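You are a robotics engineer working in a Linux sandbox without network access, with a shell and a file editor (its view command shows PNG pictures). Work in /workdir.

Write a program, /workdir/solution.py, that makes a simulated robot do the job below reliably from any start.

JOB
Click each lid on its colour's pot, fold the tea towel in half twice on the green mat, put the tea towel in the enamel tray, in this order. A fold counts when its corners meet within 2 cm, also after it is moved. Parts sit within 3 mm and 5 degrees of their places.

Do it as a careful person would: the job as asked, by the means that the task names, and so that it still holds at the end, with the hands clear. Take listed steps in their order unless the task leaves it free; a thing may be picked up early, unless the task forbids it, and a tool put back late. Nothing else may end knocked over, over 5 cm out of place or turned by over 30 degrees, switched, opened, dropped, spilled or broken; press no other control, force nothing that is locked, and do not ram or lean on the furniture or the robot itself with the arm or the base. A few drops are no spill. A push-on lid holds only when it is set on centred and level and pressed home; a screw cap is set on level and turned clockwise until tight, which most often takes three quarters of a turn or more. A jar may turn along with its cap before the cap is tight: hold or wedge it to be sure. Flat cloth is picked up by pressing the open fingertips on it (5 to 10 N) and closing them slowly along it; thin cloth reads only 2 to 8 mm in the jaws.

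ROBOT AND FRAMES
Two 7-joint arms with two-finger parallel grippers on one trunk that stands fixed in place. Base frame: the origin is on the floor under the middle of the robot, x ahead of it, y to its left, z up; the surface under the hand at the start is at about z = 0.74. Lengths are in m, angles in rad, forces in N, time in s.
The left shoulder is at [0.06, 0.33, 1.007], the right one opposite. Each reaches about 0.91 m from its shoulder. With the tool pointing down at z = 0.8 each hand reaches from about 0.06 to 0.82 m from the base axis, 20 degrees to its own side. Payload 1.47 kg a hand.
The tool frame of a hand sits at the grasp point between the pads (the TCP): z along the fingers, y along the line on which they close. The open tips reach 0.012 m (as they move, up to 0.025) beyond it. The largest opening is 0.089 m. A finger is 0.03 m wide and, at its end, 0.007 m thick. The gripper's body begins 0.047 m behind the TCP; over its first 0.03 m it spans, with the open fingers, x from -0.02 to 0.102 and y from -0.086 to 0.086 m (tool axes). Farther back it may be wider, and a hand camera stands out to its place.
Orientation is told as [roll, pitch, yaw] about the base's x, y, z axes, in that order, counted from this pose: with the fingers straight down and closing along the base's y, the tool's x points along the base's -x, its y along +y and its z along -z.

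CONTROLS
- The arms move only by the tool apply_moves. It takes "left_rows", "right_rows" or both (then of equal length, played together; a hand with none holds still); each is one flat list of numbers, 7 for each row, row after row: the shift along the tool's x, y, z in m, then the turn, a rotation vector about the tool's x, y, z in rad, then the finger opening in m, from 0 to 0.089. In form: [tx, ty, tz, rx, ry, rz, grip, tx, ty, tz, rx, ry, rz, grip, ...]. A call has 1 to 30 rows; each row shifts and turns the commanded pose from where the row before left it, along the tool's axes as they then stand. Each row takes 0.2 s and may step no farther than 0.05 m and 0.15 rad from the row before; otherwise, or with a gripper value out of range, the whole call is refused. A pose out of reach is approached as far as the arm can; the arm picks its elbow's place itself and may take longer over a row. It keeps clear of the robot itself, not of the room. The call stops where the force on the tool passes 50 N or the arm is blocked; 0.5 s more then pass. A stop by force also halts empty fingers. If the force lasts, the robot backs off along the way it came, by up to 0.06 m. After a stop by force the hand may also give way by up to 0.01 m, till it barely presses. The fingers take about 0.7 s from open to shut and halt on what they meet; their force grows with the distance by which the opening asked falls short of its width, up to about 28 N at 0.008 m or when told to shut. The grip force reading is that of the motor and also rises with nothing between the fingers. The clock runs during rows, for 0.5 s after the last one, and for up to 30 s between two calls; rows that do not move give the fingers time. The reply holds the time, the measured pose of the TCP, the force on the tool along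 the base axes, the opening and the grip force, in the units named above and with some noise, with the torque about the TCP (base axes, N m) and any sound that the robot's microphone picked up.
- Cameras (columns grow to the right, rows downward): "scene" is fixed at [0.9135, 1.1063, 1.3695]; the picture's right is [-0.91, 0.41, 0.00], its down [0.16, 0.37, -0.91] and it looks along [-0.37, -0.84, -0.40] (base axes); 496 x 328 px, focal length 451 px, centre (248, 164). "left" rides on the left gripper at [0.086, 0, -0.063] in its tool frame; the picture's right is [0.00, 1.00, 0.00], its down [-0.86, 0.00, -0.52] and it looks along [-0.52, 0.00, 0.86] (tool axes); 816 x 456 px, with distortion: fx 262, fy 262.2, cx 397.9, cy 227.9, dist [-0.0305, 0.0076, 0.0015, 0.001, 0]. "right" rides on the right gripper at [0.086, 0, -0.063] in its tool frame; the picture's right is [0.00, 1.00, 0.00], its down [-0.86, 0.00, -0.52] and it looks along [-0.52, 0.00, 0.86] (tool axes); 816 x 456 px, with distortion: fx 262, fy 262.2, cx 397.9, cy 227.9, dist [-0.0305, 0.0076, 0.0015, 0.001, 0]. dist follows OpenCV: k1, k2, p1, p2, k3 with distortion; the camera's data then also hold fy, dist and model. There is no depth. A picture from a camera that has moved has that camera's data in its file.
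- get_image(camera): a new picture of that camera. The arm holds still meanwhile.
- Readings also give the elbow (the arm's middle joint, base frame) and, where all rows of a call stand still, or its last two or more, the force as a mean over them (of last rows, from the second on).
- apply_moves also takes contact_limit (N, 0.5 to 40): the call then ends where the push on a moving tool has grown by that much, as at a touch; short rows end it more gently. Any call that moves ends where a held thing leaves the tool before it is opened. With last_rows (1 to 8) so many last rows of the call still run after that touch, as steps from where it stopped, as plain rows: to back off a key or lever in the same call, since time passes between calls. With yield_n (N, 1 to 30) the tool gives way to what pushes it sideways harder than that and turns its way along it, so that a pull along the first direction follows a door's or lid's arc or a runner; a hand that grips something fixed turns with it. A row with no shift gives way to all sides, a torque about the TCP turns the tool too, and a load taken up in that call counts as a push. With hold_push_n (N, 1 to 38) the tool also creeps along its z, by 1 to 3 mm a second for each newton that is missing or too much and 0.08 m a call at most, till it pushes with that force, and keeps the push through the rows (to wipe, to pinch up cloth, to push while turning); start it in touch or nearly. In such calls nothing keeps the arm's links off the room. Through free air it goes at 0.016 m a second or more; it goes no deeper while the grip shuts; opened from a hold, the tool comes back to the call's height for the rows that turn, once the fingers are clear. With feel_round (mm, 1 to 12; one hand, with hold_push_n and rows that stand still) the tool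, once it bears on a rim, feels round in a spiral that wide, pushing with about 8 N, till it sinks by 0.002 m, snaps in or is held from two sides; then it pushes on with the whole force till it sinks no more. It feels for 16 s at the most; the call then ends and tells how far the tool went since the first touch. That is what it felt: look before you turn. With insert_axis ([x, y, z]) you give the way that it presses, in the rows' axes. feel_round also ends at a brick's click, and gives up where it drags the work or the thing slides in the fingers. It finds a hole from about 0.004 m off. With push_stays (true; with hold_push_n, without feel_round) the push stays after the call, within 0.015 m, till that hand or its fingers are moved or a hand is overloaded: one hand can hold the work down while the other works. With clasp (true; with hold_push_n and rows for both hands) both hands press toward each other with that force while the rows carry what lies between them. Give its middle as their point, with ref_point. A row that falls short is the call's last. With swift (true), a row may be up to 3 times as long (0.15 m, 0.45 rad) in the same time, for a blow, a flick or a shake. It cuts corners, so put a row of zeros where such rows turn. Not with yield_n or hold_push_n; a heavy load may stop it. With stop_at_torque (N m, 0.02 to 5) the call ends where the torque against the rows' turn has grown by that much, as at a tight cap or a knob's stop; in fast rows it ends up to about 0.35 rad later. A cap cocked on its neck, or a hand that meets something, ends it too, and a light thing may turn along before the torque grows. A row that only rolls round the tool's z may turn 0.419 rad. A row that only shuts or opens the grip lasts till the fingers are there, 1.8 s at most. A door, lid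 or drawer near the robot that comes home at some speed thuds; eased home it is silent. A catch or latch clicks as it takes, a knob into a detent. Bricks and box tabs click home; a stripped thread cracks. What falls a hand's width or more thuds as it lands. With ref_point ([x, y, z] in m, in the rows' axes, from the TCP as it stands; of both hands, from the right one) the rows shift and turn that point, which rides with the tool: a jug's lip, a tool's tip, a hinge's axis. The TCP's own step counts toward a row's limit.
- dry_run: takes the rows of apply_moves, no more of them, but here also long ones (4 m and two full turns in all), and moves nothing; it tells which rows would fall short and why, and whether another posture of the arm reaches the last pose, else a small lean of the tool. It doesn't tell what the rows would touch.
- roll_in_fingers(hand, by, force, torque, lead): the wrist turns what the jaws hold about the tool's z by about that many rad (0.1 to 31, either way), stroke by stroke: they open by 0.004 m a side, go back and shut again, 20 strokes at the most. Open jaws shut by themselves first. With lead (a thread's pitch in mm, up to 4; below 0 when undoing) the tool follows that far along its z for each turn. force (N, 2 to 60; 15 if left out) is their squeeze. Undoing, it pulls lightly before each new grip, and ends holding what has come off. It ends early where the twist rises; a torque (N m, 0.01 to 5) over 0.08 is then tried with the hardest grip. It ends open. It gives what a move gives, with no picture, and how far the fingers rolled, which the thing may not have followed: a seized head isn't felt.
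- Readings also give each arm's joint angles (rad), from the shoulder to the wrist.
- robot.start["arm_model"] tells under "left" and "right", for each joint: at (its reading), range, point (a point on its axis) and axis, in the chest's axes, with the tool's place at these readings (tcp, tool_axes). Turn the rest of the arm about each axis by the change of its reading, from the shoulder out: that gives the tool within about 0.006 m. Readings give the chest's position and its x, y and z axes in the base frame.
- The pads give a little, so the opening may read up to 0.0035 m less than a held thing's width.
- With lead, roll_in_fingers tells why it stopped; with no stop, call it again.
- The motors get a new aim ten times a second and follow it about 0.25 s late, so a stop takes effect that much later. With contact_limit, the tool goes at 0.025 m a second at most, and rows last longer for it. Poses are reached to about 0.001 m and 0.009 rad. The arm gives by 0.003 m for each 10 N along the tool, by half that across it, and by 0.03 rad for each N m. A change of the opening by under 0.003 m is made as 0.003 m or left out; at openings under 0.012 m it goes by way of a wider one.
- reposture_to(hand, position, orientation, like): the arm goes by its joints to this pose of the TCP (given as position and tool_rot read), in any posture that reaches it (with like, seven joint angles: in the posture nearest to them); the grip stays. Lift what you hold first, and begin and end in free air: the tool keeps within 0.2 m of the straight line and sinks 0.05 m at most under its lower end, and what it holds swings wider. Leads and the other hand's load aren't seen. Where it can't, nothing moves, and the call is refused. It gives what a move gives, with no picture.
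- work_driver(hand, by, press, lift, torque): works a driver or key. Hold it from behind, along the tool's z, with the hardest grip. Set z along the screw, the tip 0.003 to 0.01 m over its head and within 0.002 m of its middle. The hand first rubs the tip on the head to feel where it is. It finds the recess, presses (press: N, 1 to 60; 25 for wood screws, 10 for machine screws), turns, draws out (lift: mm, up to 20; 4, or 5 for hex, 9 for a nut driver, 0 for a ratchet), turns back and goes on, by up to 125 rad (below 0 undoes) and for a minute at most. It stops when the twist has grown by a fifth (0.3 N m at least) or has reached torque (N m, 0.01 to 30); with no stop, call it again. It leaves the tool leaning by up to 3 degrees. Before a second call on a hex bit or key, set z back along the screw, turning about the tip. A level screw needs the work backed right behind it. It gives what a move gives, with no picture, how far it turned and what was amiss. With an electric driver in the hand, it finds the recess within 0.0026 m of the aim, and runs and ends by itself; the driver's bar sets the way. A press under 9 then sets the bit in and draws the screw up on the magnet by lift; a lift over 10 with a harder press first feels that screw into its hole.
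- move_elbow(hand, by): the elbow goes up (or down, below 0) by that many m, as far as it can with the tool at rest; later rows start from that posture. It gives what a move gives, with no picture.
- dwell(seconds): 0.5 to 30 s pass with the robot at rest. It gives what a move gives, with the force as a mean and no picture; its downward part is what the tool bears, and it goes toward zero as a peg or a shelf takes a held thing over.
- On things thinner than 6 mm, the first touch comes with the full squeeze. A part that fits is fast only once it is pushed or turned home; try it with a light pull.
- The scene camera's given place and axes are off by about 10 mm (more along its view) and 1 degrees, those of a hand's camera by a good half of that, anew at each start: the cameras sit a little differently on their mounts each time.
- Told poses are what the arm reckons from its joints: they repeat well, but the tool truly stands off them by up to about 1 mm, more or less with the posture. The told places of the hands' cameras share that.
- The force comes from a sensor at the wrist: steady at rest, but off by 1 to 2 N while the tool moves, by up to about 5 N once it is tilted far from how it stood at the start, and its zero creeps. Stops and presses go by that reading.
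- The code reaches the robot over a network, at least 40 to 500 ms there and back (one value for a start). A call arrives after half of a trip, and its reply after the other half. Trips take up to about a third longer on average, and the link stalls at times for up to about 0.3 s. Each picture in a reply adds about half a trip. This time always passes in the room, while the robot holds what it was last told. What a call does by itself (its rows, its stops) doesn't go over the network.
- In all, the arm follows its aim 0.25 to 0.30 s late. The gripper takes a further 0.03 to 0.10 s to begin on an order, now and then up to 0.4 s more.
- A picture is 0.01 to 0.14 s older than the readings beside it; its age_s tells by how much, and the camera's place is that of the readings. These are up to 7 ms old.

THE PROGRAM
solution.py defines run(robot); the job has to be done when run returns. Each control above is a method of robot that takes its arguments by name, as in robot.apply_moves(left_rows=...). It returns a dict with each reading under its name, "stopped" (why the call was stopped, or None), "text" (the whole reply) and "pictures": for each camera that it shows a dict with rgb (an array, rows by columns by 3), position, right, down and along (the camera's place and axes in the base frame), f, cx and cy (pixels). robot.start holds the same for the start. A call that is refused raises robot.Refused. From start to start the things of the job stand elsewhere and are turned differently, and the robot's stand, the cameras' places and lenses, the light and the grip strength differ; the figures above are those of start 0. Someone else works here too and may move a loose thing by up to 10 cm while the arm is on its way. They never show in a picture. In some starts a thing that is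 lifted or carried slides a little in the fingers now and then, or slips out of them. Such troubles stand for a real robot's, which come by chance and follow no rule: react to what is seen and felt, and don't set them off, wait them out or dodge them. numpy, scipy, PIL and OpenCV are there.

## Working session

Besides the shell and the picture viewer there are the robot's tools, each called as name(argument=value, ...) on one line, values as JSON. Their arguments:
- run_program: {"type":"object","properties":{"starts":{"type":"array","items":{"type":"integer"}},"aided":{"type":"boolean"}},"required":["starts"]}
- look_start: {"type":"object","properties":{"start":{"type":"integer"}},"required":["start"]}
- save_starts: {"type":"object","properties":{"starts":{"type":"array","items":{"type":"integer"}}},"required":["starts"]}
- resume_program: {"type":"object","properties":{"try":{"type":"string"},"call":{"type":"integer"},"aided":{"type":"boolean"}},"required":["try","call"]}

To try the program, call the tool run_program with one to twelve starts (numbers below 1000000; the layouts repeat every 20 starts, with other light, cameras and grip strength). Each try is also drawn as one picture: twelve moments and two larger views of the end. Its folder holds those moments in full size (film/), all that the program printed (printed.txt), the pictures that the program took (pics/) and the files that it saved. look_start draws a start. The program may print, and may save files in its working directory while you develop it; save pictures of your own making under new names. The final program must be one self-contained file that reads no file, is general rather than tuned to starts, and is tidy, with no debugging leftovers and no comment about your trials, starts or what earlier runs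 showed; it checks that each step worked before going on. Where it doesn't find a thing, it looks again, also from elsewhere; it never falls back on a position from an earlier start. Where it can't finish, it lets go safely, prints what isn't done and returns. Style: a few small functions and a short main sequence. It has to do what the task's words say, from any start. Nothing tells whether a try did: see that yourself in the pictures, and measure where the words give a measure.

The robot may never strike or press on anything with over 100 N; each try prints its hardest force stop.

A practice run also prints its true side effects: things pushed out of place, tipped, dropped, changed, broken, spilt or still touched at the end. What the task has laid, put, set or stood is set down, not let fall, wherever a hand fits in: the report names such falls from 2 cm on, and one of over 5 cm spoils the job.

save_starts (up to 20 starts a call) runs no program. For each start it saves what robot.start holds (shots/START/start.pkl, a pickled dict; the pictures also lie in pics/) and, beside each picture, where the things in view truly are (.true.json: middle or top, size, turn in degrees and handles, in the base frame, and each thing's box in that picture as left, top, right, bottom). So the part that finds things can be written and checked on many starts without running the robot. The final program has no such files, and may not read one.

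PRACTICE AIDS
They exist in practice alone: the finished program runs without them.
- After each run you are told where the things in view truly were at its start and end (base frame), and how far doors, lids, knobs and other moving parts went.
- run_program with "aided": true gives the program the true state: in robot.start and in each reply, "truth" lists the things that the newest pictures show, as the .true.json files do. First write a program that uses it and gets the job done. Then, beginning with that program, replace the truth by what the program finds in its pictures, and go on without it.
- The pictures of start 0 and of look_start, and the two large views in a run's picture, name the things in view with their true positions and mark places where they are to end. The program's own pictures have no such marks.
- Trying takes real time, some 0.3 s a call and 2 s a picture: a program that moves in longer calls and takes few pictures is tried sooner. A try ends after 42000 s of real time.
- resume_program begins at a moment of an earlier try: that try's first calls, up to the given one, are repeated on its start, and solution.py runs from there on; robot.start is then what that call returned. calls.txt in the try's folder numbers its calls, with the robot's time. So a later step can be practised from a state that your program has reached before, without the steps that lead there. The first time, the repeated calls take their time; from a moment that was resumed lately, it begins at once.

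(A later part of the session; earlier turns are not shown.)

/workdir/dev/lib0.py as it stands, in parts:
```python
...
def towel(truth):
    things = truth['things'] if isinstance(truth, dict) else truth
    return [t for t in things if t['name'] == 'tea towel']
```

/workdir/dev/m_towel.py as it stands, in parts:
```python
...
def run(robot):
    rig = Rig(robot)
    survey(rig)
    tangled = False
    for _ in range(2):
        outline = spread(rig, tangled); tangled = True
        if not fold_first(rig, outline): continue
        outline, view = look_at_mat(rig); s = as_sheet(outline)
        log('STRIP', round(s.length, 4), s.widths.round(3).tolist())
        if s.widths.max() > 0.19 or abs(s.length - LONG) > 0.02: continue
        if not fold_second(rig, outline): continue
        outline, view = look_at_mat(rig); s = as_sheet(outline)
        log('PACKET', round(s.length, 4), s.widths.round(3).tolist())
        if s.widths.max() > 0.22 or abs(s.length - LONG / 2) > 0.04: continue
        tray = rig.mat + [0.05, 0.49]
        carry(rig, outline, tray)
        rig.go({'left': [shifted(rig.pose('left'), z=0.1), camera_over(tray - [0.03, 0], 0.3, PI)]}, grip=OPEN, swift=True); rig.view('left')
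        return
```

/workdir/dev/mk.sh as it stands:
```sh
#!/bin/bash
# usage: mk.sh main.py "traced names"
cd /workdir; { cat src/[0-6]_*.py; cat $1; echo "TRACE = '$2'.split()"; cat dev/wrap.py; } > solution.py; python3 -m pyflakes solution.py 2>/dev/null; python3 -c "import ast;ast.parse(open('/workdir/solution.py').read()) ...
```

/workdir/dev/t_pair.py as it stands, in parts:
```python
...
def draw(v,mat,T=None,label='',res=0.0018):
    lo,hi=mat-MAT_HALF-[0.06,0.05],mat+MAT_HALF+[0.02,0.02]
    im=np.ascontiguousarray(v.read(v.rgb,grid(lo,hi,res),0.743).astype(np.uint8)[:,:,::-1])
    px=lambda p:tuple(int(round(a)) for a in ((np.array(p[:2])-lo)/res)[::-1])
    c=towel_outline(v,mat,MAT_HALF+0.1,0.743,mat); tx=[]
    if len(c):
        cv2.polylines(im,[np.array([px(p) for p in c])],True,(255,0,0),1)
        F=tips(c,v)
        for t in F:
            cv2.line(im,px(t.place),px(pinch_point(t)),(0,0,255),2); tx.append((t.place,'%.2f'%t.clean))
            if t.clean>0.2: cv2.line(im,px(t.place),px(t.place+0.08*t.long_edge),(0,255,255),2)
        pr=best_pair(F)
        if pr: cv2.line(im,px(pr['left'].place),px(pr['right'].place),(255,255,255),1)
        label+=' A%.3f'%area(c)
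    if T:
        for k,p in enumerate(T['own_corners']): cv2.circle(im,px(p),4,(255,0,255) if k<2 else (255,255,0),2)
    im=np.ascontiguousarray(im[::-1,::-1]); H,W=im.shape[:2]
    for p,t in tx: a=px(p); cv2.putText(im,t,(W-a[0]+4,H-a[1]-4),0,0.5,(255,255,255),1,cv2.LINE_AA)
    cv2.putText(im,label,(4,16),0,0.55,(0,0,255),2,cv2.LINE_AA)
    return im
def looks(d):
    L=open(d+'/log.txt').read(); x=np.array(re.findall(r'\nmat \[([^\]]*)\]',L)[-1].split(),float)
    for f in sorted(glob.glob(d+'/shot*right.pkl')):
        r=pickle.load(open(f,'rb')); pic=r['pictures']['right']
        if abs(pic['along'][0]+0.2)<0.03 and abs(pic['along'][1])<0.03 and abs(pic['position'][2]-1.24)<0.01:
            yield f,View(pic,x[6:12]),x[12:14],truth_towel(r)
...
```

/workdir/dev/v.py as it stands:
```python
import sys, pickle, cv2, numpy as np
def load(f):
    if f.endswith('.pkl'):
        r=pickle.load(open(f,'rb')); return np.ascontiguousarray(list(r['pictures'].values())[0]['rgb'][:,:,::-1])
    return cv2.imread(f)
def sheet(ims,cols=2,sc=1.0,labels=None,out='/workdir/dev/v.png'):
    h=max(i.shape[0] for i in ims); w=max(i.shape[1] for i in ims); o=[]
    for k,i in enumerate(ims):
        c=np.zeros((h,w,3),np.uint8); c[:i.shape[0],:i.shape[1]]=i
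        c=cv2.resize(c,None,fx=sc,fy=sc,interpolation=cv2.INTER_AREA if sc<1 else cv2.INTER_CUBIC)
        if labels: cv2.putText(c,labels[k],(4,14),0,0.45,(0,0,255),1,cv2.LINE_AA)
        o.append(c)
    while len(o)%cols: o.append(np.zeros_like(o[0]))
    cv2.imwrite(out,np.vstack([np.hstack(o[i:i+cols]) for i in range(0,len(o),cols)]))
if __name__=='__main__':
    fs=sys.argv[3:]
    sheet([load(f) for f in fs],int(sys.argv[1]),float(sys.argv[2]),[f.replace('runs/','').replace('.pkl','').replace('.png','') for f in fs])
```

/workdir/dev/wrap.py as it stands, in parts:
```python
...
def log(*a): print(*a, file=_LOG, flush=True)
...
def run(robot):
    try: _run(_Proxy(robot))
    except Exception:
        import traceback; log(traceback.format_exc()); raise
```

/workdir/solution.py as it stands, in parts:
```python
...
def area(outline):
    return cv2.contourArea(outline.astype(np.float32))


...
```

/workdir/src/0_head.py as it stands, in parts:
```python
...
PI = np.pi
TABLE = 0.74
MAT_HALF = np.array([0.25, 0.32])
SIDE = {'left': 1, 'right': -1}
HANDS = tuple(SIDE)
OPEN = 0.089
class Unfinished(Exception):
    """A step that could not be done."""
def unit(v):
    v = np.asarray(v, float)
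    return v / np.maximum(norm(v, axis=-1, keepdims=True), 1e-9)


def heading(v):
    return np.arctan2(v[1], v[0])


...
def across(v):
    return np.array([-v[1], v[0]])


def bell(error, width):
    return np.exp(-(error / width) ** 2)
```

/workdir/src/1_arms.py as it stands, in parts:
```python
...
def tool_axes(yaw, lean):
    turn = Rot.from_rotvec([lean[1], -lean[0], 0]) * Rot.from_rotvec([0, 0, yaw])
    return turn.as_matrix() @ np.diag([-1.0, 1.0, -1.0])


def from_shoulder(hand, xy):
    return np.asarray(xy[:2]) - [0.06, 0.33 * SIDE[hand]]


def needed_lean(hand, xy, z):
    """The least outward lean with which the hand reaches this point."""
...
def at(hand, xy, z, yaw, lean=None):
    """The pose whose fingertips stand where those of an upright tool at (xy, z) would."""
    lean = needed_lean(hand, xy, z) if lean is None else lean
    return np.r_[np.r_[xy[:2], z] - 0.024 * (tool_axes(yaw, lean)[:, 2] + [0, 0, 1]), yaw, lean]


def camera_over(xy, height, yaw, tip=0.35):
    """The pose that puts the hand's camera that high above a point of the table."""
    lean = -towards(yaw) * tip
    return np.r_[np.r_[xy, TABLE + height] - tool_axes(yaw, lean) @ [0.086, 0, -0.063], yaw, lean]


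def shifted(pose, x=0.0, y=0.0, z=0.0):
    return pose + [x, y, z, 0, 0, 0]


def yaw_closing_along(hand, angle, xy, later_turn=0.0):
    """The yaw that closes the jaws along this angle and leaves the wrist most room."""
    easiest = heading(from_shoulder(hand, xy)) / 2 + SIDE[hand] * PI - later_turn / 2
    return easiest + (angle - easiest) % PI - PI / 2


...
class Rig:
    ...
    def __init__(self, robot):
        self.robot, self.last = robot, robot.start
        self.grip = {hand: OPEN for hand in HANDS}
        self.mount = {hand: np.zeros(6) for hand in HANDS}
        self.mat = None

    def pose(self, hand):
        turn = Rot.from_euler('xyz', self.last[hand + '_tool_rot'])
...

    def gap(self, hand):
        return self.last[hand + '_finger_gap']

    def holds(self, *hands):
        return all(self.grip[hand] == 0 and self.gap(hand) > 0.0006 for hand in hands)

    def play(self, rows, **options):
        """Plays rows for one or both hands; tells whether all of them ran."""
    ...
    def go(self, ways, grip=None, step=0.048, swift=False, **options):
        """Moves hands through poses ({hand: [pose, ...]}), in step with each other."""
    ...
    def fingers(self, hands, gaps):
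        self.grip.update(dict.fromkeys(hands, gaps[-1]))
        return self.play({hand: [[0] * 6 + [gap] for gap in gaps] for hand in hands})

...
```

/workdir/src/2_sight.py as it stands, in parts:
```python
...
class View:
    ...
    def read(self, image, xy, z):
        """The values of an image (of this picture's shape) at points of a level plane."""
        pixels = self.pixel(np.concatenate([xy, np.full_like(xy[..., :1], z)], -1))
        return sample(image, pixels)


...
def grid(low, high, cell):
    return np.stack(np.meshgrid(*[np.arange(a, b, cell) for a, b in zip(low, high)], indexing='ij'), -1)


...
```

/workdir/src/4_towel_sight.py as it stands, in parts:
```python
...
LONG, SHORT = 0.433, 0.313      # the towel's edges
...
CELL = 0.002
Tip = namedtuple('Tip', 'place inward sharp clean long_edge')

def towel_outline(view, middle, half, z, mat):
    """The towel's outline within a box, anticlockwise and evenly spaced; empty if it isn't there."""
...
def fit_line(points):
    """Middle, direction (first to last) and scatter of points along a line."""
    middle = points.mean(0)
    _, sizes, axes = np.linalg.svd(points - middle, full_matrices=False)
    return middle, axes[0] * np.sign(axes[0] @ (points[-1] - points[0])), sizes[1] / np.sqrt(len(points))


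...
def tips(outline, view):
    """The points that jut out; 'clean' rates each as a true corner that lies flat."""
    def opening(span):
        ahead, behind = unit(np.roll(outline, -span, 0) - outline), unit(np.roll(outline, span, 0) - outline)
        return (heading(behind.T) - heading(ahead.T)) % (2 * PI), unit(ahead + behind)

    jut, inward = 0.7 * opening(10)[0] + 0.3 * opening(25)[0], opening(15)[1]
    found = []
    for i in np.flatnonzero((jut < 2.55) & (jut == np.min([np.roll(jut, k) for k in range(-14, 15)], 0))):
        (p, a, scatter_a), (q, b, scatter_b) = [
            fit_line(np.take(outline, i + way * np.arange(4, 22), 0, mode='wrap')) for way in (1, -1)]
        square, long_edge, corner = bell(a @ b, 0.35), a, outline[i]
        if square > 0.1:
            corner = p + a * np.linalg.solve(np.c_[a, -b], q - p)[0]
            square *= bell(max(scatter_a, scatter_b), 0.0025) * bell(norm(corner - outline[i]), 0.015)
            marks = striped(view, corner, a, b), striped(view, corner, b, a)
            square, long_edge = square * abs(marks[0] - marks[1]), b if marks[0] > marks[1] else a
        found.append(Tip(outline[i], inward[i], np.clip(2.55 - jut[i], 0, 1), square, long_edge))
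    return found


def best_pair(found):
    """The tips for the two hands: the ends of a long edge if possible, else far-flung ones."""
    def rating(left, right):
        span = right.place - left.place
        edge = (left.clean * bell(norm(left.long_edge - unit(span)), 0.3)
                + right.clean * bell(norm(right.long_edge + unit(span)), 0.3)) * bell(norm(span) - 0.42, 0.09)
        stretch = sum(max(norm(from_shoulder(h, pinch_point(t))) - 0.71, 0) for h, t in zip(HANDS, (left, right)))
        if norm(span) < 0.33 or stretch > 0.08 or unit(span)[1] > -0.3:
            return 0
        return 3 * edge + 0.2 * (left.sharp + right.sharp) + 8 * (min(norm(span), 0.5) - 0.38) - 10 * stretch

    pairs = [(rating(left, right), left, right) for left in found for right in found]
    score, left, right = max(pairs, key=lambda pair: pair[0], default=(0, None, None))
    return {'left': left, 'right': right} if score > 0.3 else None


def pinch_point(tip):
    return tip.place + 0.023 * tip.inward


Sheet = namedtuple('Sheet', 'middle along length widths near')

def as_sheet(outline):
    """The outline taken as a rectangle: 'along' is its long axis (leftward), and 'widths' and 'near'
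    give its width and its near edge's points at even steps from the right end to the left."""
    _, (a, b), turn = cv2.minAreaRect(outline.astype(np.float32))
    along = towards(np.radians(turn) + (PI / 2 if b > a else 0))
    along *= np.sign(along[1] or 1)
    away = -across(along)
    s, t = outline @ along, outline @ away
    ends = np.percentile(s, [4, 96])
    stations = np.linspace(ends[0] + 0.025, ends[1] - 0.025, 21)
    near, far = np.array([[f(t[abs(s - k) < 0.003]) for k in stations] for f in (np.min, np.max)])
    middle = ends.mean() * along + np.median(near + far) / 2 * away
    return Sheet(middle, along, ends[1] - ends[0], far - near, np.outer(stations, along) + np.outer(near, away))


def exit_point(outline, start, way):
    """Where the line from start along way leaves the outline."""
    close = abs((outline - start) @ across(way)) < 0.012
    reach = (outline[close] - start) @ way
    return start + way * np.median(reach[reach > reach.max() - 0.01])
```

View /workdir/dev/v.png

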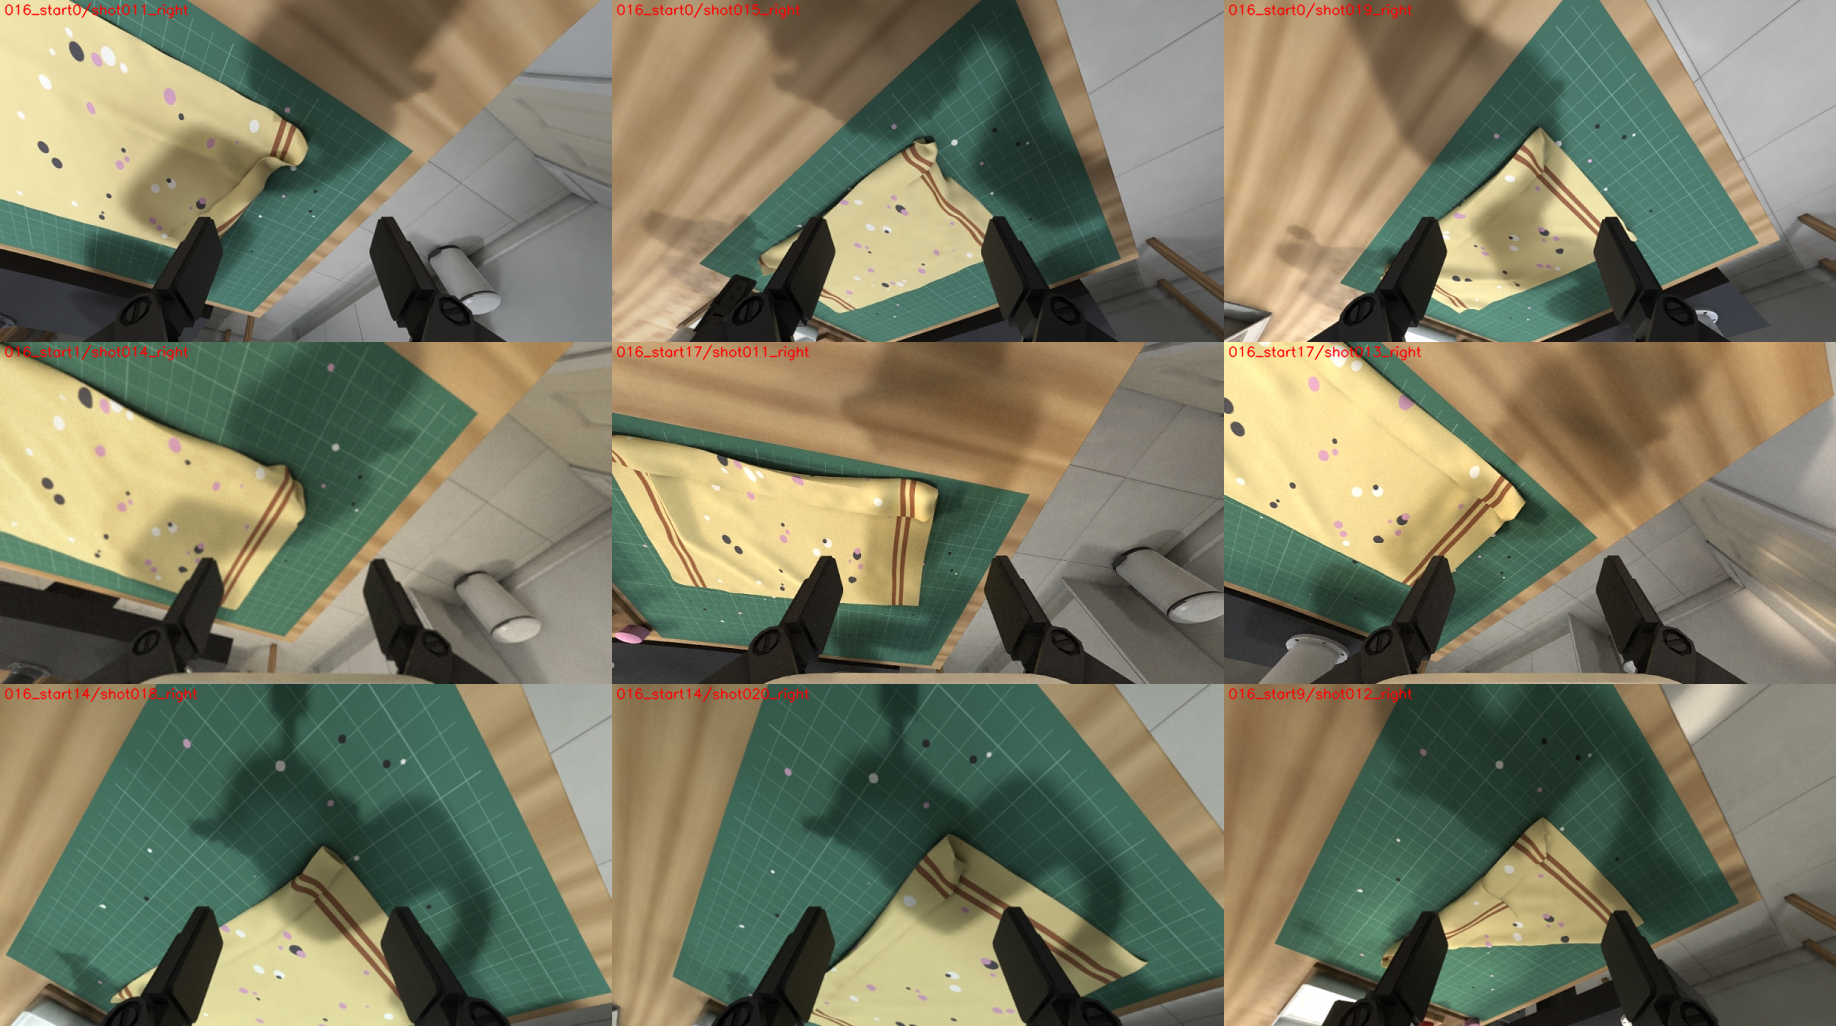

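```bash
cd /workdir && python3 - <<'EOF'
import re
p='src/1_arms.py'; s=open(p).read()
s=s.replace('''def shifted(pose, x=0.0, y=0.0, z=0.0):
    return pose + [x, y, z, 0, 0, 0]


''','')
s=s.replace('''    def gap(self, hand):''','''    def nudged(self, hand, x=0.0, y=0.0, z=0.0):
        """The pose that has the fingertips so far from where they are."""
        pose = self.pose(hand)
        place = pose[:3] + 0.024 * (tool_axes(pose[3], pose[4:])[:, 2] + [0, 0, 1]) + [x, y, z]
        return at(hand, place, place[2], pose[3])

    def gap(self, hand):''')
s=s.replace("return all(self.grip[hand] == 0 and self.gap(hand) > 0.0006 for hand in hands)","return all(self.grip[hand] == 0 and 0.001 < self.gap(hand) < 0.018 for hand in hands)")
s=s.replace("        self.mat = None\n","        self.mat = None\n        self.free_edge = -1     # the towel's edge that was laid down first: -1 near, 1 far\n")
open(p,'w').write(s)

p='src/4_towel_sight.py'; s=open(p).read()
s=s.replace("Tip = namedtuple('Tip', 'place inward sharp clean long_edge')","Tip = namedtuple('Tip', 'index place inward sharp clean long_edge')")
s=s.replace("found.append(Tip(outline[i],","found.append(Tip(i, outline[i],")
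a=s.index('def best_pair'); b=s.index('def pinch_point')
s=s[:a]+'''def lies_beyond(outline, pair):
    """Whether the towel lies on the far side of the line between two tips."""
    return (outline.mean(0) - pair['left'].place) @ across(pair['right'].place - pair['left'].place) > 0


def best_pair(outline, found):
    """The tips for the two hands: the ends of a long edge if possible, else far-flung ones."""
    def rating(pair):
        left, right = pair['left'], pair['right']
        span, way = norm(right.place - left.place), unit(right.place - left.place)
        overreach = sum(max(norm(from_shoulder(hand, pinch_point(pair[hand]))) - 0.71, 0) for hand in HANDS)
        if span < 0.33 or overreach > 0.04 or way[1] > -0.3:
            return 0
        between = np.roll(outline, -left.index, 0)[:(right.index - left.index) % len(outline)]
        straight = bell(np.percentile(abs((between - left.place) @ across(way)), 80), 0.02)
        pointing = left.clean * bell(norm(left.long_edge - way), 0.3) + right.clean * bell(norm(right.long_edge + way), 0.3)
        edge = (3 if lies_beyond(outline, pair) else 1.5) * pointing + 2 * straight
        return edge * bell(span - 0.42, 0.09) + 0.2 * (left.sharp + right.sharp) + 8 * (min(span, 0.5) - 0.38) - 20 * overreach

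    pair = max(({'left': left, 'right': right} for left in found for right in found), key=rating, default=None)
    return pair if pair and rating(pair) > 0.3 else None


'''+s[b:]
s=s.replace('''def pinch_point(tip):
    return tip.place + 0.023 * tip.inward''','''def pinch_point(tip, inset=0.024):
    return tip.place + inset * tip.inward''')
s=s.replace("'middle along length widths near')","'middle along length widths near far')")
s=s.replace('''    middle = ends.mean() * along + np.median(near + far) / 2 * away
    return Sheet(middle, along, ends[1] - ends[0], far - near, np.outer(stations, along) + np.outer(near, away))''','''    middle = ends.mean() * along + np.median(near + far) / 2 * away
    edges = [np.outer(stations, along) + np.outer(edge, away) for edge in (near, far)]
    return Sheet(middle, along, ends[1] - ends[0], far - near, *edges)''')
open(p,'w').write(s)
EOF
cat > src/6_towel.py <<'EOF'
# ---------------------------------------------------------------- handling the towel

def near_line(rig):
    """The x on which the towel's near edge is laid."""
    return max(rig.mat[0] - MAT_HALF[0] + 0.02, 0.37)


def look_at_mat(rig):
    """Lifts both hands clear; gives the towel's outline and the view."""
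    aims = {'left': at('left', rig.mat + [-0.1, 0.5], 1.02, PI),
            'right': camera_over([max(rig.mat[0] - 0.05, 0.46), rig.mat[1]], 0.5, -PI)}
    rig.go({hand: [rig.nudged(hand, z=max(0, 0.9 - rig.pose(hand)[2])), aims[hand]] for hand in HANDS},
           grip=OPEN, swift=True)
    view = rig.view('right')
    return towel_outline(view, rig.mat, MAT_HALF + 0.1, TABLE + 0.003, rig.mat), view


def squeeze(rig, hands, opening, force):
    """Presses the open fingertips on the cloth and closes them slowly."""
    gaps = [opening, *np.arange(opening, 0.0135, -0.005), 0, 0, 0, 0]
    rig.grip.update(dict.fromkeys(hands, 0))
    rows = [[0.0002 * (-1) ** k, 0, 0, 0, 0, 0, gap] for k, gap in enumerate(gaps)]
    rig.play(dict.fromkeys(hands, rows), hold_push_n=force)


def pinch(rig, spots, opening=0.045, force=7, floor=TABLE):
    """Pinches up the cloth at {hand: (xy, yaw)}; tells whether every hand got some."""
    def poses(height):
        return {hand: [at(hand, xy, floor + height, yaw, needed_lean(hand, xy, floor + 0.025))]
                for hand, (xy, yaw) in spots.items()}

    rig.go({hand: [at(hand, xy, floor + 0.11, yaw)] for hand, (xy, yaw) in spots.items()}, grip=opening, swift=True)
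    rig.go(poses(0.03), step=0.03)
    squeeze(rig, spots, opening, force)
    return rig.holds(*spots)


def pinch_tips(rig, found, turn):
    """Pinches {hand: tip}, a little deeper after a miss; the wrists keep room for a later turn."""
    for inset in (0.024, 0.033):
        pinch(rig, {hand: (pinch_point(tip, inset), yaw_closing_along(hand, heading(tip.inward), tip.place, turn))
                    for hand, tip in found.items() if not rig.holds(hand)})
        if rig.holds(*found):
            return True
    return False


def pinch_layers(rig, hand, xy, yaw, opening, least, most):
    """Pinches folded cloth, again if need be, till the jaws read as they do on all its layers."""
    pinch(rig, {hand: (xy, yaw)}, opening, 10)
    for _ in range(4):
        rig.go({hand: [rig.nudged(hand, z=0.009)]})
        if least < rig.gap(hand) < most:
            return True
        rig.fingers([hand], [0.029])
        squeeze(rig, [hand], 0.029, 10)
    return False


def let_go(rig, hands, onward=(0, 0)):
    rig.fingers(hands, [0.015, 0.028])
    rig.go({hand: [rig.nudged(hand, *onward, 0.03)] for hand in hands}, step=0.015)


def put_down(rig):
    """Lowers whatever cloth is still held on to the mat and opens the hands."""
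    for hand in HANDS:
        pose = rig.pose(hand)
        if rig.holds(hand) and pose[2] > TABLE + 0.06:
            spot = [near_line(rig) + 0.1, rig.mat[1] + 0.12 * SIDE[hand]]
            rig.go({hand: [at(hand, spot, pose[2], pose[3]), at(hand, spot, TABLE + 0.045, pose[3])]})
    shut = [hand for hand in HANDS if rig.grip[hand] == 0]
    if shut:
        let_go(rig, shut)


def drag_out(rig, tip):
    """Lifts the towel by one tip, so that it falls open, and trails it along the mat."""
    turn = (PI / 2 - heading(tip.inward) + PI / 2) % PI - PI / 2
    if pinch_tips(rig, {'right': tip}, turn):
        x, y, yaw = near_line(rig) + 0.1, rig.mat[1], rig.pose('right')[3]
        lift = [rig.nudged('right', z=0.02), at('right', (tip.place + rig.mat) / 2, 1.05, yaw),
                at('right', (x + 0.04, y + 0.23), 1.31, yaw + turn)]
        trail = ((x + 0.04, y + 0.23), 1.27), ((x, y - 0.24), 0.8), ((x, y - 0.27), 0.775)
        if rig.go({'right': lift}):
            rig.go({'right': [at('right', spot, z, yaw + turn) for spot, z in trail]})
    put_down(rig)


def lay_out(rig, depth, slack, way):
    """Lifts what both hands hold, draws it taut and lays it on the mat, moving along x that way (1 or -1)."""
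    left, right = rig.pose('left'), rig.pose('right')
    span, turn = norm(left[:2] - right[:2]) - 0.012, PI / 2 - heading(left - right)
    yaw = {'left': left[3] + turn, 'right': right[3] + turn}

    def poses(*path):
        return {hand: [at(hand, (x, rig.mat[1] + 0.02 + SIDE[hand] * span / 2), z, yaw[hand]) for x, z in path]
                for hand in HANDS}

    near, closer = near_line(rig), 0.006 * unit(left - right)[:2]
    ways = poses((near + 0.05, TABLE + depth + 0.09))
    for hand in HANDS:
        ways[hand][:0] = [rig.nudged(hand, *(-SIDE[hand] * closer), height) for height in (0.015, 0.08)]
    if not rig.go(ways) or not rig.holds(*HANDS):
        return False
    rig.go({'right': [rig.nudged('right', y=-0.09)]}, step=0.005, contact_limit=2)
    span = rig.pose('left')[1] - rig.pose('right')[1] - slack
    if span > 0.43 and depth > SHORT / 2:
        depth -= 0.04
    farthest = 0.06 + np.sqrt(0.85 ** 2 - (rig.mat[1] - 0.11) ** 2)
    start, end = (near - 0.11, near + depth) if way > 0 else (min(near + depth + 0.11, farthest), near)
    top = TABLE + depth + 0.035
    path = (start, top + 0.04), (start + 0.01 * way, top), (end - 0.04 * way, TABLE + 0.055), (end, TABLE + 0.034)
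    if not rig.holds(*HANDS) or not rig.go(poses(*path)) or not rig.holds(*HANDS):
        return False
    let_go(rig, HANDS, (0.025 * way, 0))
    rig.free_edge = -way
    return True


def lay_packet(rig, hand, end, floor, yaw, way=(0, 1)):
    """Lays the folded towel that hangs from the hand, trailing it along 'way' to 'end'."""
    steps = (0.27, 0.275), (0.27, 0.235), (0.23, 0.2), (0.03, 0.06), (0, 0.036)
    poses = [at(hand, end - back * np.array(way), floor + height, yaw) for back, height in steps]
    if not rig.go({hand: [rig.nudged(hand, z=0.08), at(hand, rig.pose(hand), TABLE + 0.28, yaw), poses[0]]}):
        return False
    if not rig.holds(hand) or not rig.go({hand: poses[1:]}) or not rig.holds(hand):
        return False
    let_go(rig, [hand], 0.02 * np.array(way))
    return True


def free_edge(rig, sheet):
    return sheet.near if rig.free_edge < 0 else sheet.far


def lies_flat(rig, outline):
    sheet = as_sheet(outline)
    return (abs(sheet.length - LONG) < 0.015 and sheet.along[1] > 0.9 and sheet.widths.min() > SHORT - 0.035
            and fit_line(free_edge(rig, sheet))[2] < 0.005)


def spread(rig, tangled):
    """Spreads the towel on the mat and gives its outline; a tangled one is first shaken out."""
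    for _ in range(12):
        outline, view = look_at_mat(rig)
        if not len(outline):
            continue
        if lies_flat(rig, outline):
            return outline
        found = tips(outline, view)
        pair = None if tangled else best_pair(outline, found)
        if pair:
            neat = min(tip.clean for tip in pair.values()) > 0.3 and lies_beyond(outline, pair)
            if pinch_tips(rig, pair, PI / 2 - heading(pair['left'].place - pair['right'].place)):
                lay_out(rig, SHORT - 0.03, 0.01, -1 if neat else 1)
            put_down(rig)
        else:
            drag_out(rig, max(found, key=lambda tip: tip.clean + 2 * norm(tip.place - outline.mean(0))
                              - 20 * max(norm(from_shoulder('right', pinch_point(tip))) - 0.71, 0)))
        tangled = False
    raise Unfinished('the towel could not be spread out')


def fold_first(rig, outline):
    """Lifts the towel by the ends of its long middle line and lays it down doubled."""
    sheet = as_sheet(outline)
    middle = free_edge(rig, sheet) + rig.free_edge * across(sheet.along) * SHORT / 2
    turn = PI / 2 - heading(sheet.along)
    spots = {}
    for hand, end in zip(HANDS, (middle[-3:], middle[:3])):
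        outward = SIDE[hand] * sheet.along
        xy = exit_point(outline, end.mean(0), outward) - 0.022 * outward
        spots[hand] = xy, yaw_closing_along(hand, heading(across(outward)), xy, turn)
    done = pinch(rig, spots) and lay_out(rig, SHORT / 2 - 0.01, 0.005, 1)
    put_down(rig)
    return done


def middle_line(outline):
    """Both ends (right, left) of the line that runs along the middle of a folded towel."""
    sheet = as_sheet(outline)
    middle, along, _ = fit_line((sheet.near + sheet.far) / 2)
    return exit_point(outline, middle, -along), exit_point(outline, middle, along)


def fold_second(rig, outline):
    """Lifts the doubled towel by its middle and lays it down doubled again."""
    right, left = middle_line(outline)
    middle, turn = (right + left) / 2, PI / 2 - heading(left - right)
    yaw = yaw_closing_along('right', heading(left - right), middle, turn)
    done = (pinch_layers(rig, 'right', middle, yaw, 0.06, 0.0027, 0.0055)
            and lay_packet(rig, 'right', np.array([near_line(rig) + 0.08, rig.mat[1] + 0.18]), TABLE, yaw + turn))
    put_down(rig)
    return done


def carry(rig, outline, tray):
    """Takes the folded towel by its fold and lays it in the tray."""
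    right, left = middle_line(outline)
    spot, turn = left - 0.022 * unit(left - right), PI / 2 - heading(left - right)
    yaw = yaw_closing_along('left', heading(left - right), spot, turn)
    done = (pinch_layers(rig, 'left', spot, yaw, 0.055, 0.003, 0.009)
            and lay_packet(rig, 'left', tray + [0, 0.085], TABLE + 0.013, yaw + turn))
    put_down(rig)
    return done


EOF
sed -i 's/pr=best_pair(F)/pr=best_pair(c,F)/' dev/t_pair.py; sed -i "s/shifted(rig.pose('left'), z=0.1)/rig.nudged('left', z=0.1)/" dev/m_towel.py
python3 dev/t_pair.py 6 0.75 runs/016_start0 runs/016_start1 runs/016_start14 runs/016_start7
```

```text
(no output)
```

View /workdir/dev/v.png

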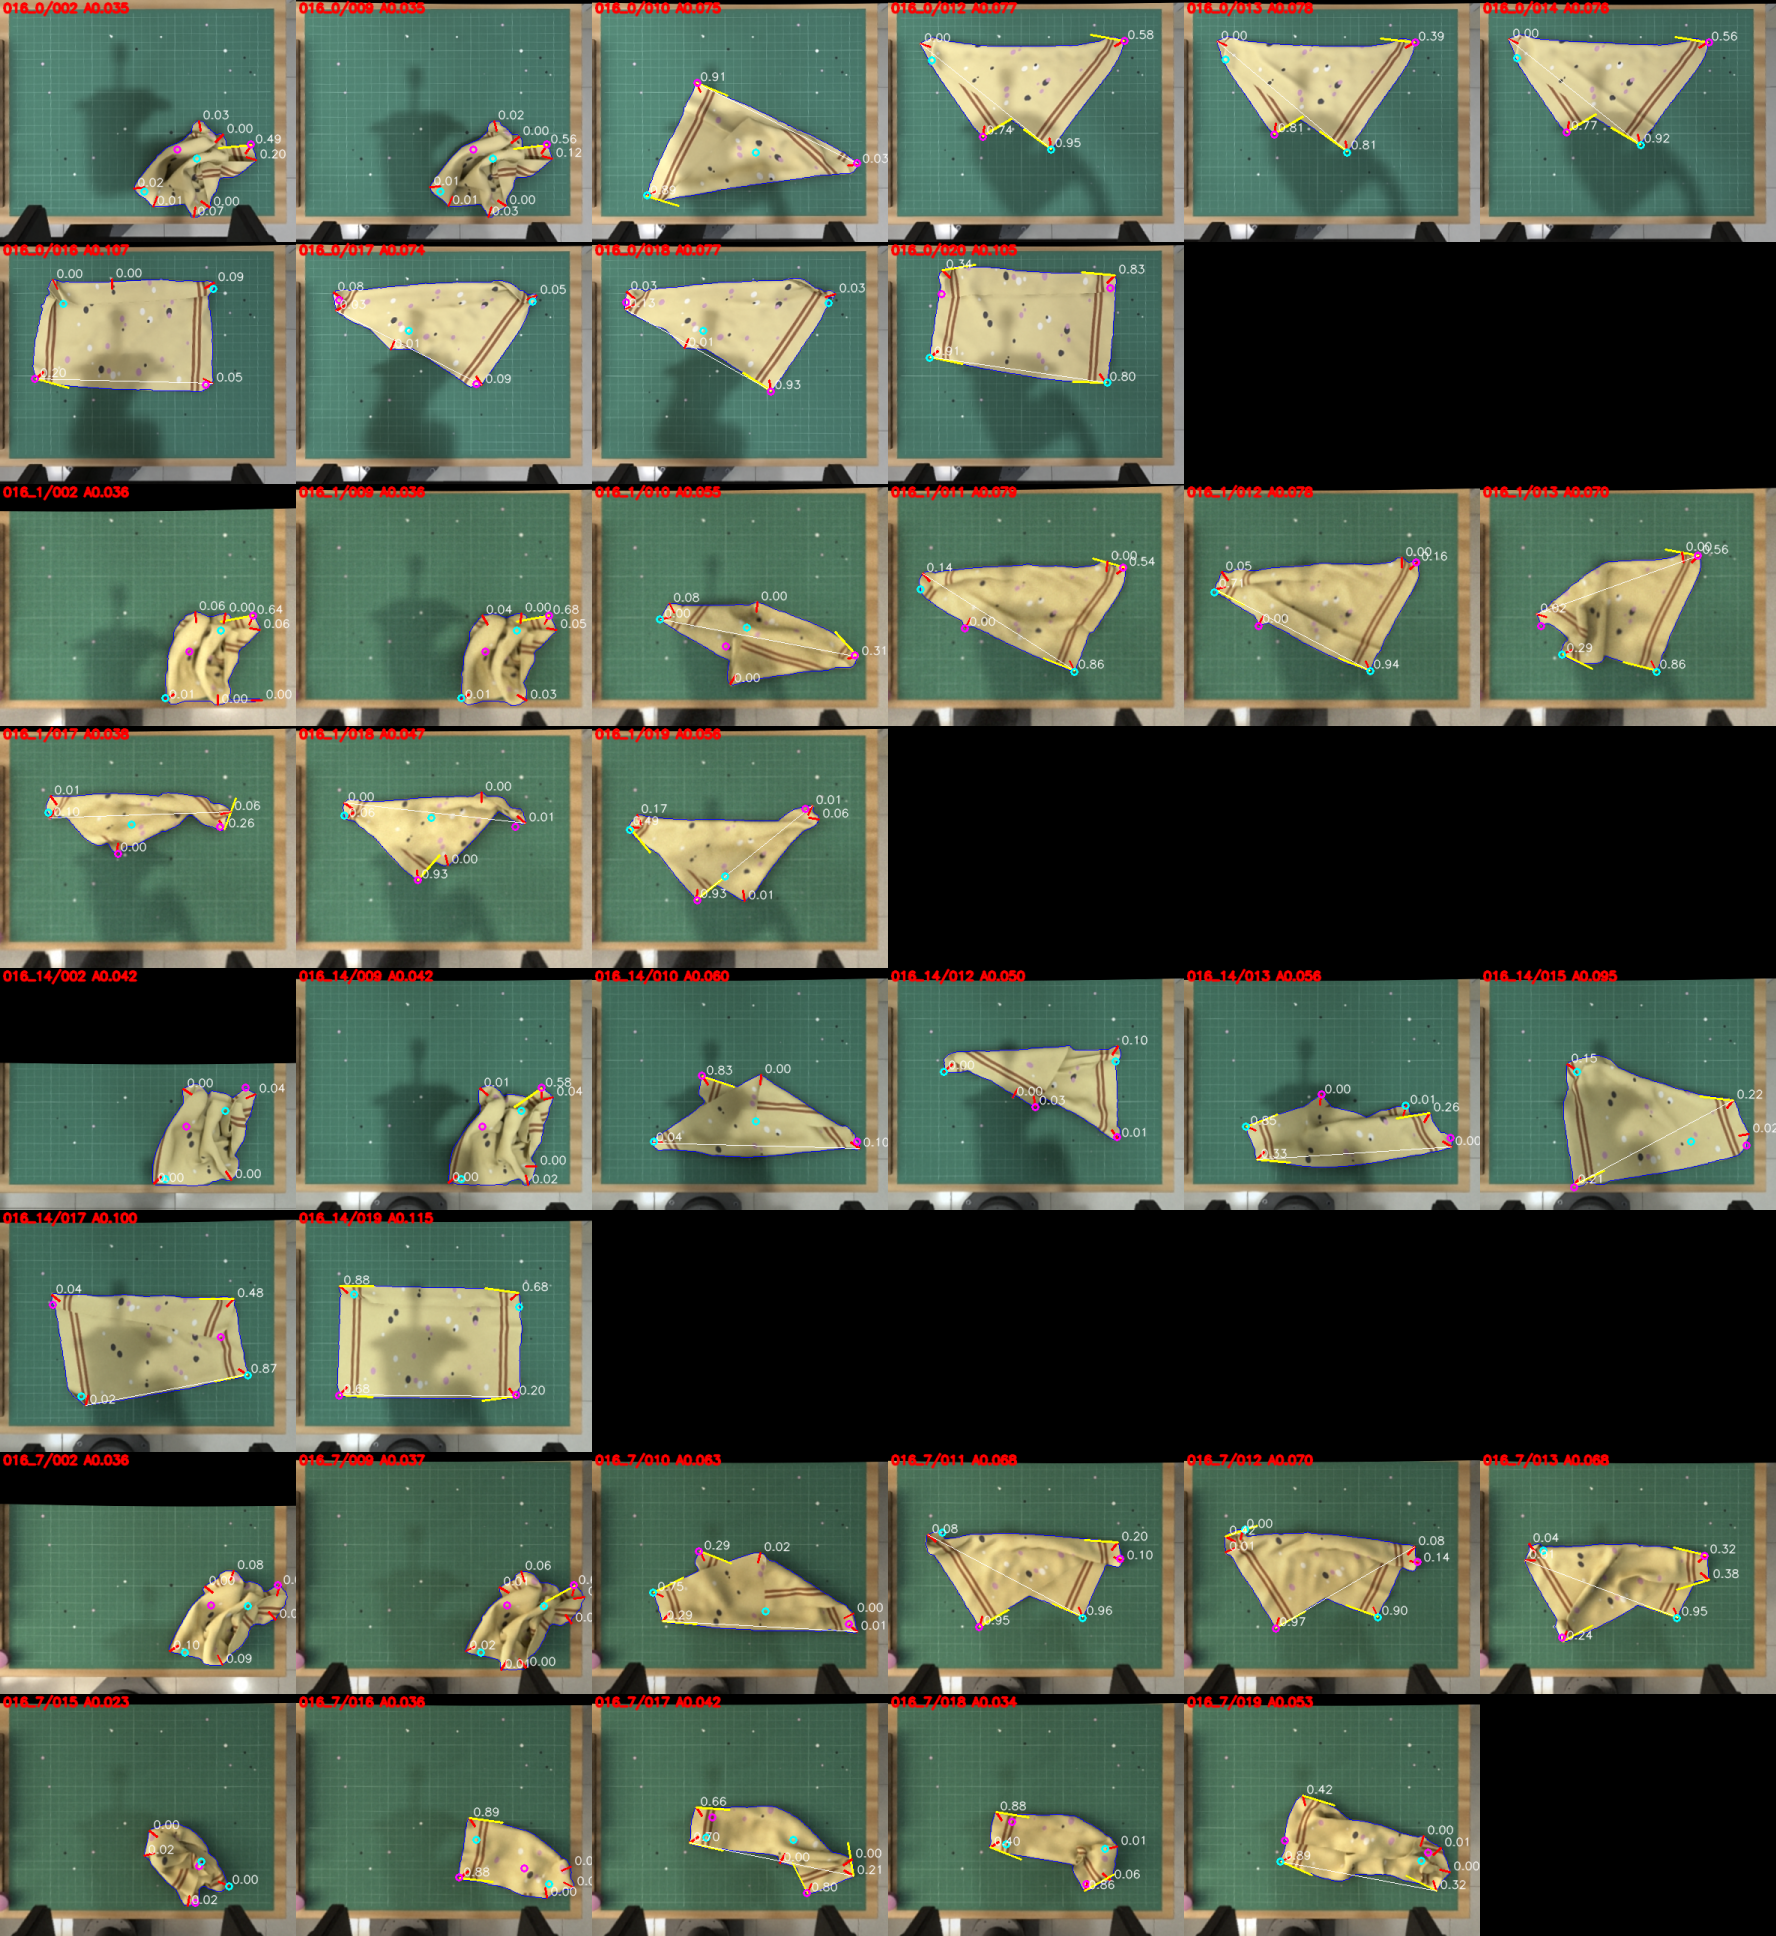

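```bash
cd /workdir && cat > dev/t_zoom.py <<'EOF'
import sys; sys.path.insert(0,'dev')
from t_pair import *
ims=[]
for spec in sys.argv[1:]:
    d,n=spec.split(':')
    for f,v,mat,T in looks('runs/'+d):
        if int(re.findall(r'shot(\d+)',f)[0])!=int(n): continue
        c=towel_outline(v,mat,MAT_HALF+0.1,0.743,mat)
        for t in tips(c,v):
            res=0.0005; lo=t.place-0.06; im=np.ascontiguousarray(v.read(v.rgb,grid(lo,lo+0.12-1e-6,res),0.743).astype(np.uint8)[:,:,::-1])
            px=lambda p:tuple(int(round(a)) for a in ((np.array(p[:2])-lo)/res)[::-1])
            cv2.polylines(im,[np.array([px(p) for p in c])],True,(255,0,0),1)
            if T:
                for k,p in enumerate(T['own_corners']): cv2.circle(im,px(p),4,(255,0,255) if k<2 else (255,255,0),2)
            im=np.ascontiguousarray(im[::-1,::-1]); cv2.putText(im,'%s %.2f'%(spec[4:],t.clean),(4,16),0,0.5,(0,0,255),1,cv2.LINE_AA); ims.append(im)
sheet(ims,8,0.95)
EOF
python3 dev/t_zoom.py 016_start14:19 016_start0:16 016_start0:20 016_start14:17
```

```text
(no output)
```

View /workdir/dev/v.png

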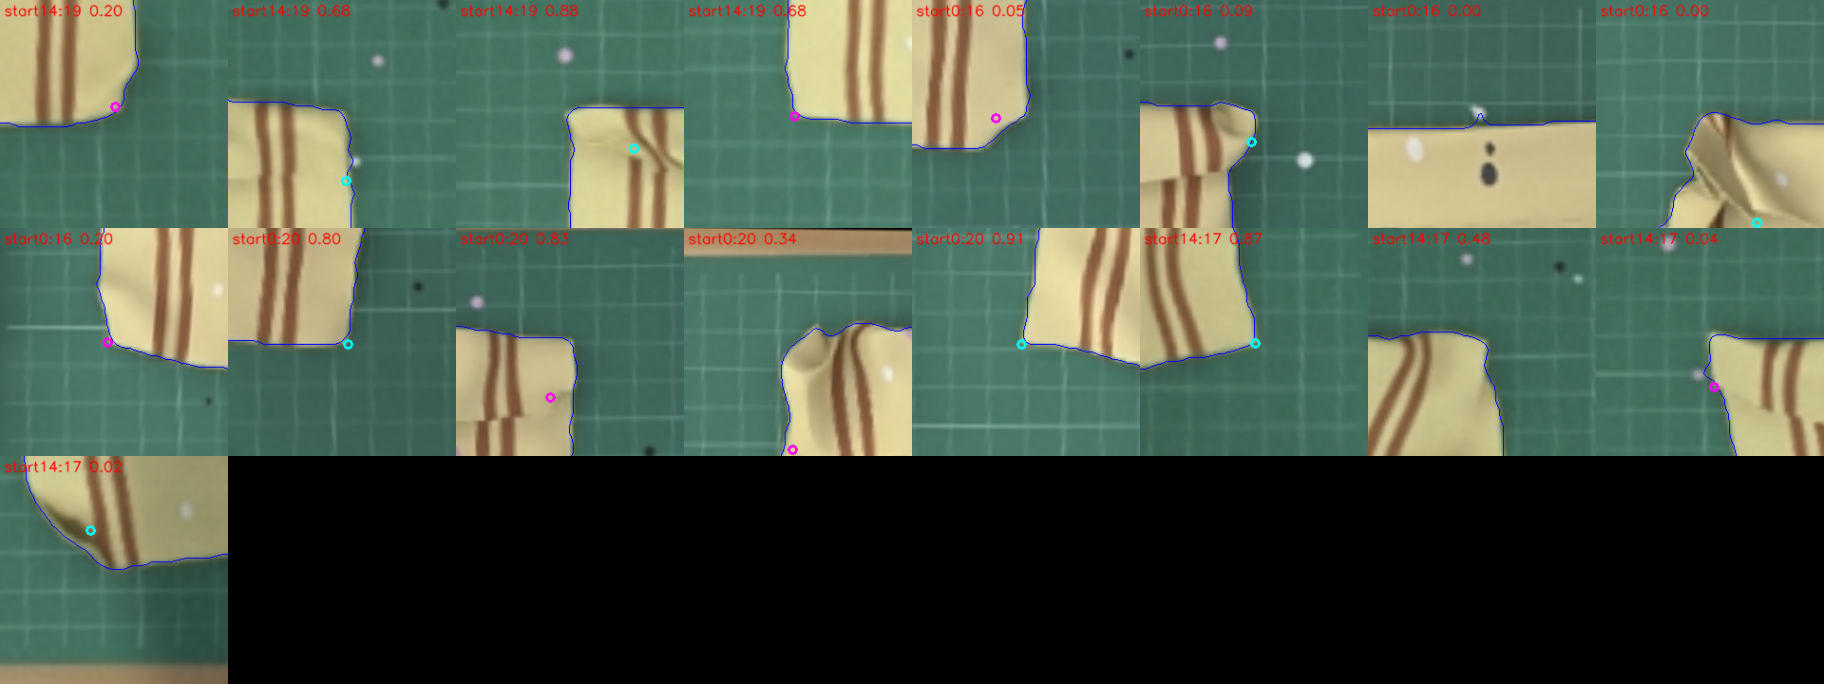

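```bash
cd /workdir && python3 - <<'EOF'
p='src/6_towel.py'; s=open(p).read()
s=s.replace("> 0.3 and lies_beyond","> 0.15 and lies_beyond")
s=s.replace('''    """Spreads the towel on the mat and gives its outline; a tangled one is first shaken out."""
    for _ in range(12):''','''    """Spreads the towel on the mat and gives its outline; a tangled one is first shaken out."""
    pair = None
    for _ in range(10):''')
s=s.replace("        pair = None if tangled else best_pair(outline, found)\n","        pair = None if tangled or pair and area(outline) < 0.06 else best_pair(outline, found)\n")
open(p,'w').write(s)
EOF
cat > dev/m_towel_main.txt <<'EOF'
EOF
python3 - <<'EOF'
p='/workdir/dev/m_towel.py'; s=open(p).read()
s=s.replace("for _ in range(2):","for _ in range(1):")
s=s.replace("if s.widths.max() > 0.19 or abs(s.length - LONG) > 0.02: continue","if s.widths.max() > 0.21 or abs(s.length - LONG) > 0.04: continue")
s=s.replace("outline = spread(rig, tangled); tangled = True","outline = spread(rig, tangled); tangled = True; s = as_sheet(outline); log('FLAT', round(s.length, 4), s.widths.round(3).tolist())")
open(p,'w').write(s)
p='/workdir/dev/wrap.py'; s=open(p).read()
s=s.replace("    except Exception:","    except Unfinished as e: log('UNFINISHED', e)\n    except Exception:")
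open(p,'w').write(s)
EOF
rm dev/m_towel_main.txt; dev/mk.sh dev/m_towel.py "calibrate spread drag_out lay_out fold_first fold_second pinch_layers pinch_tips carry"; python3 -m pyflakes solution.py; grep -n "shifted" solution.py
```

```text
python3.13: No module named pyflakes
```

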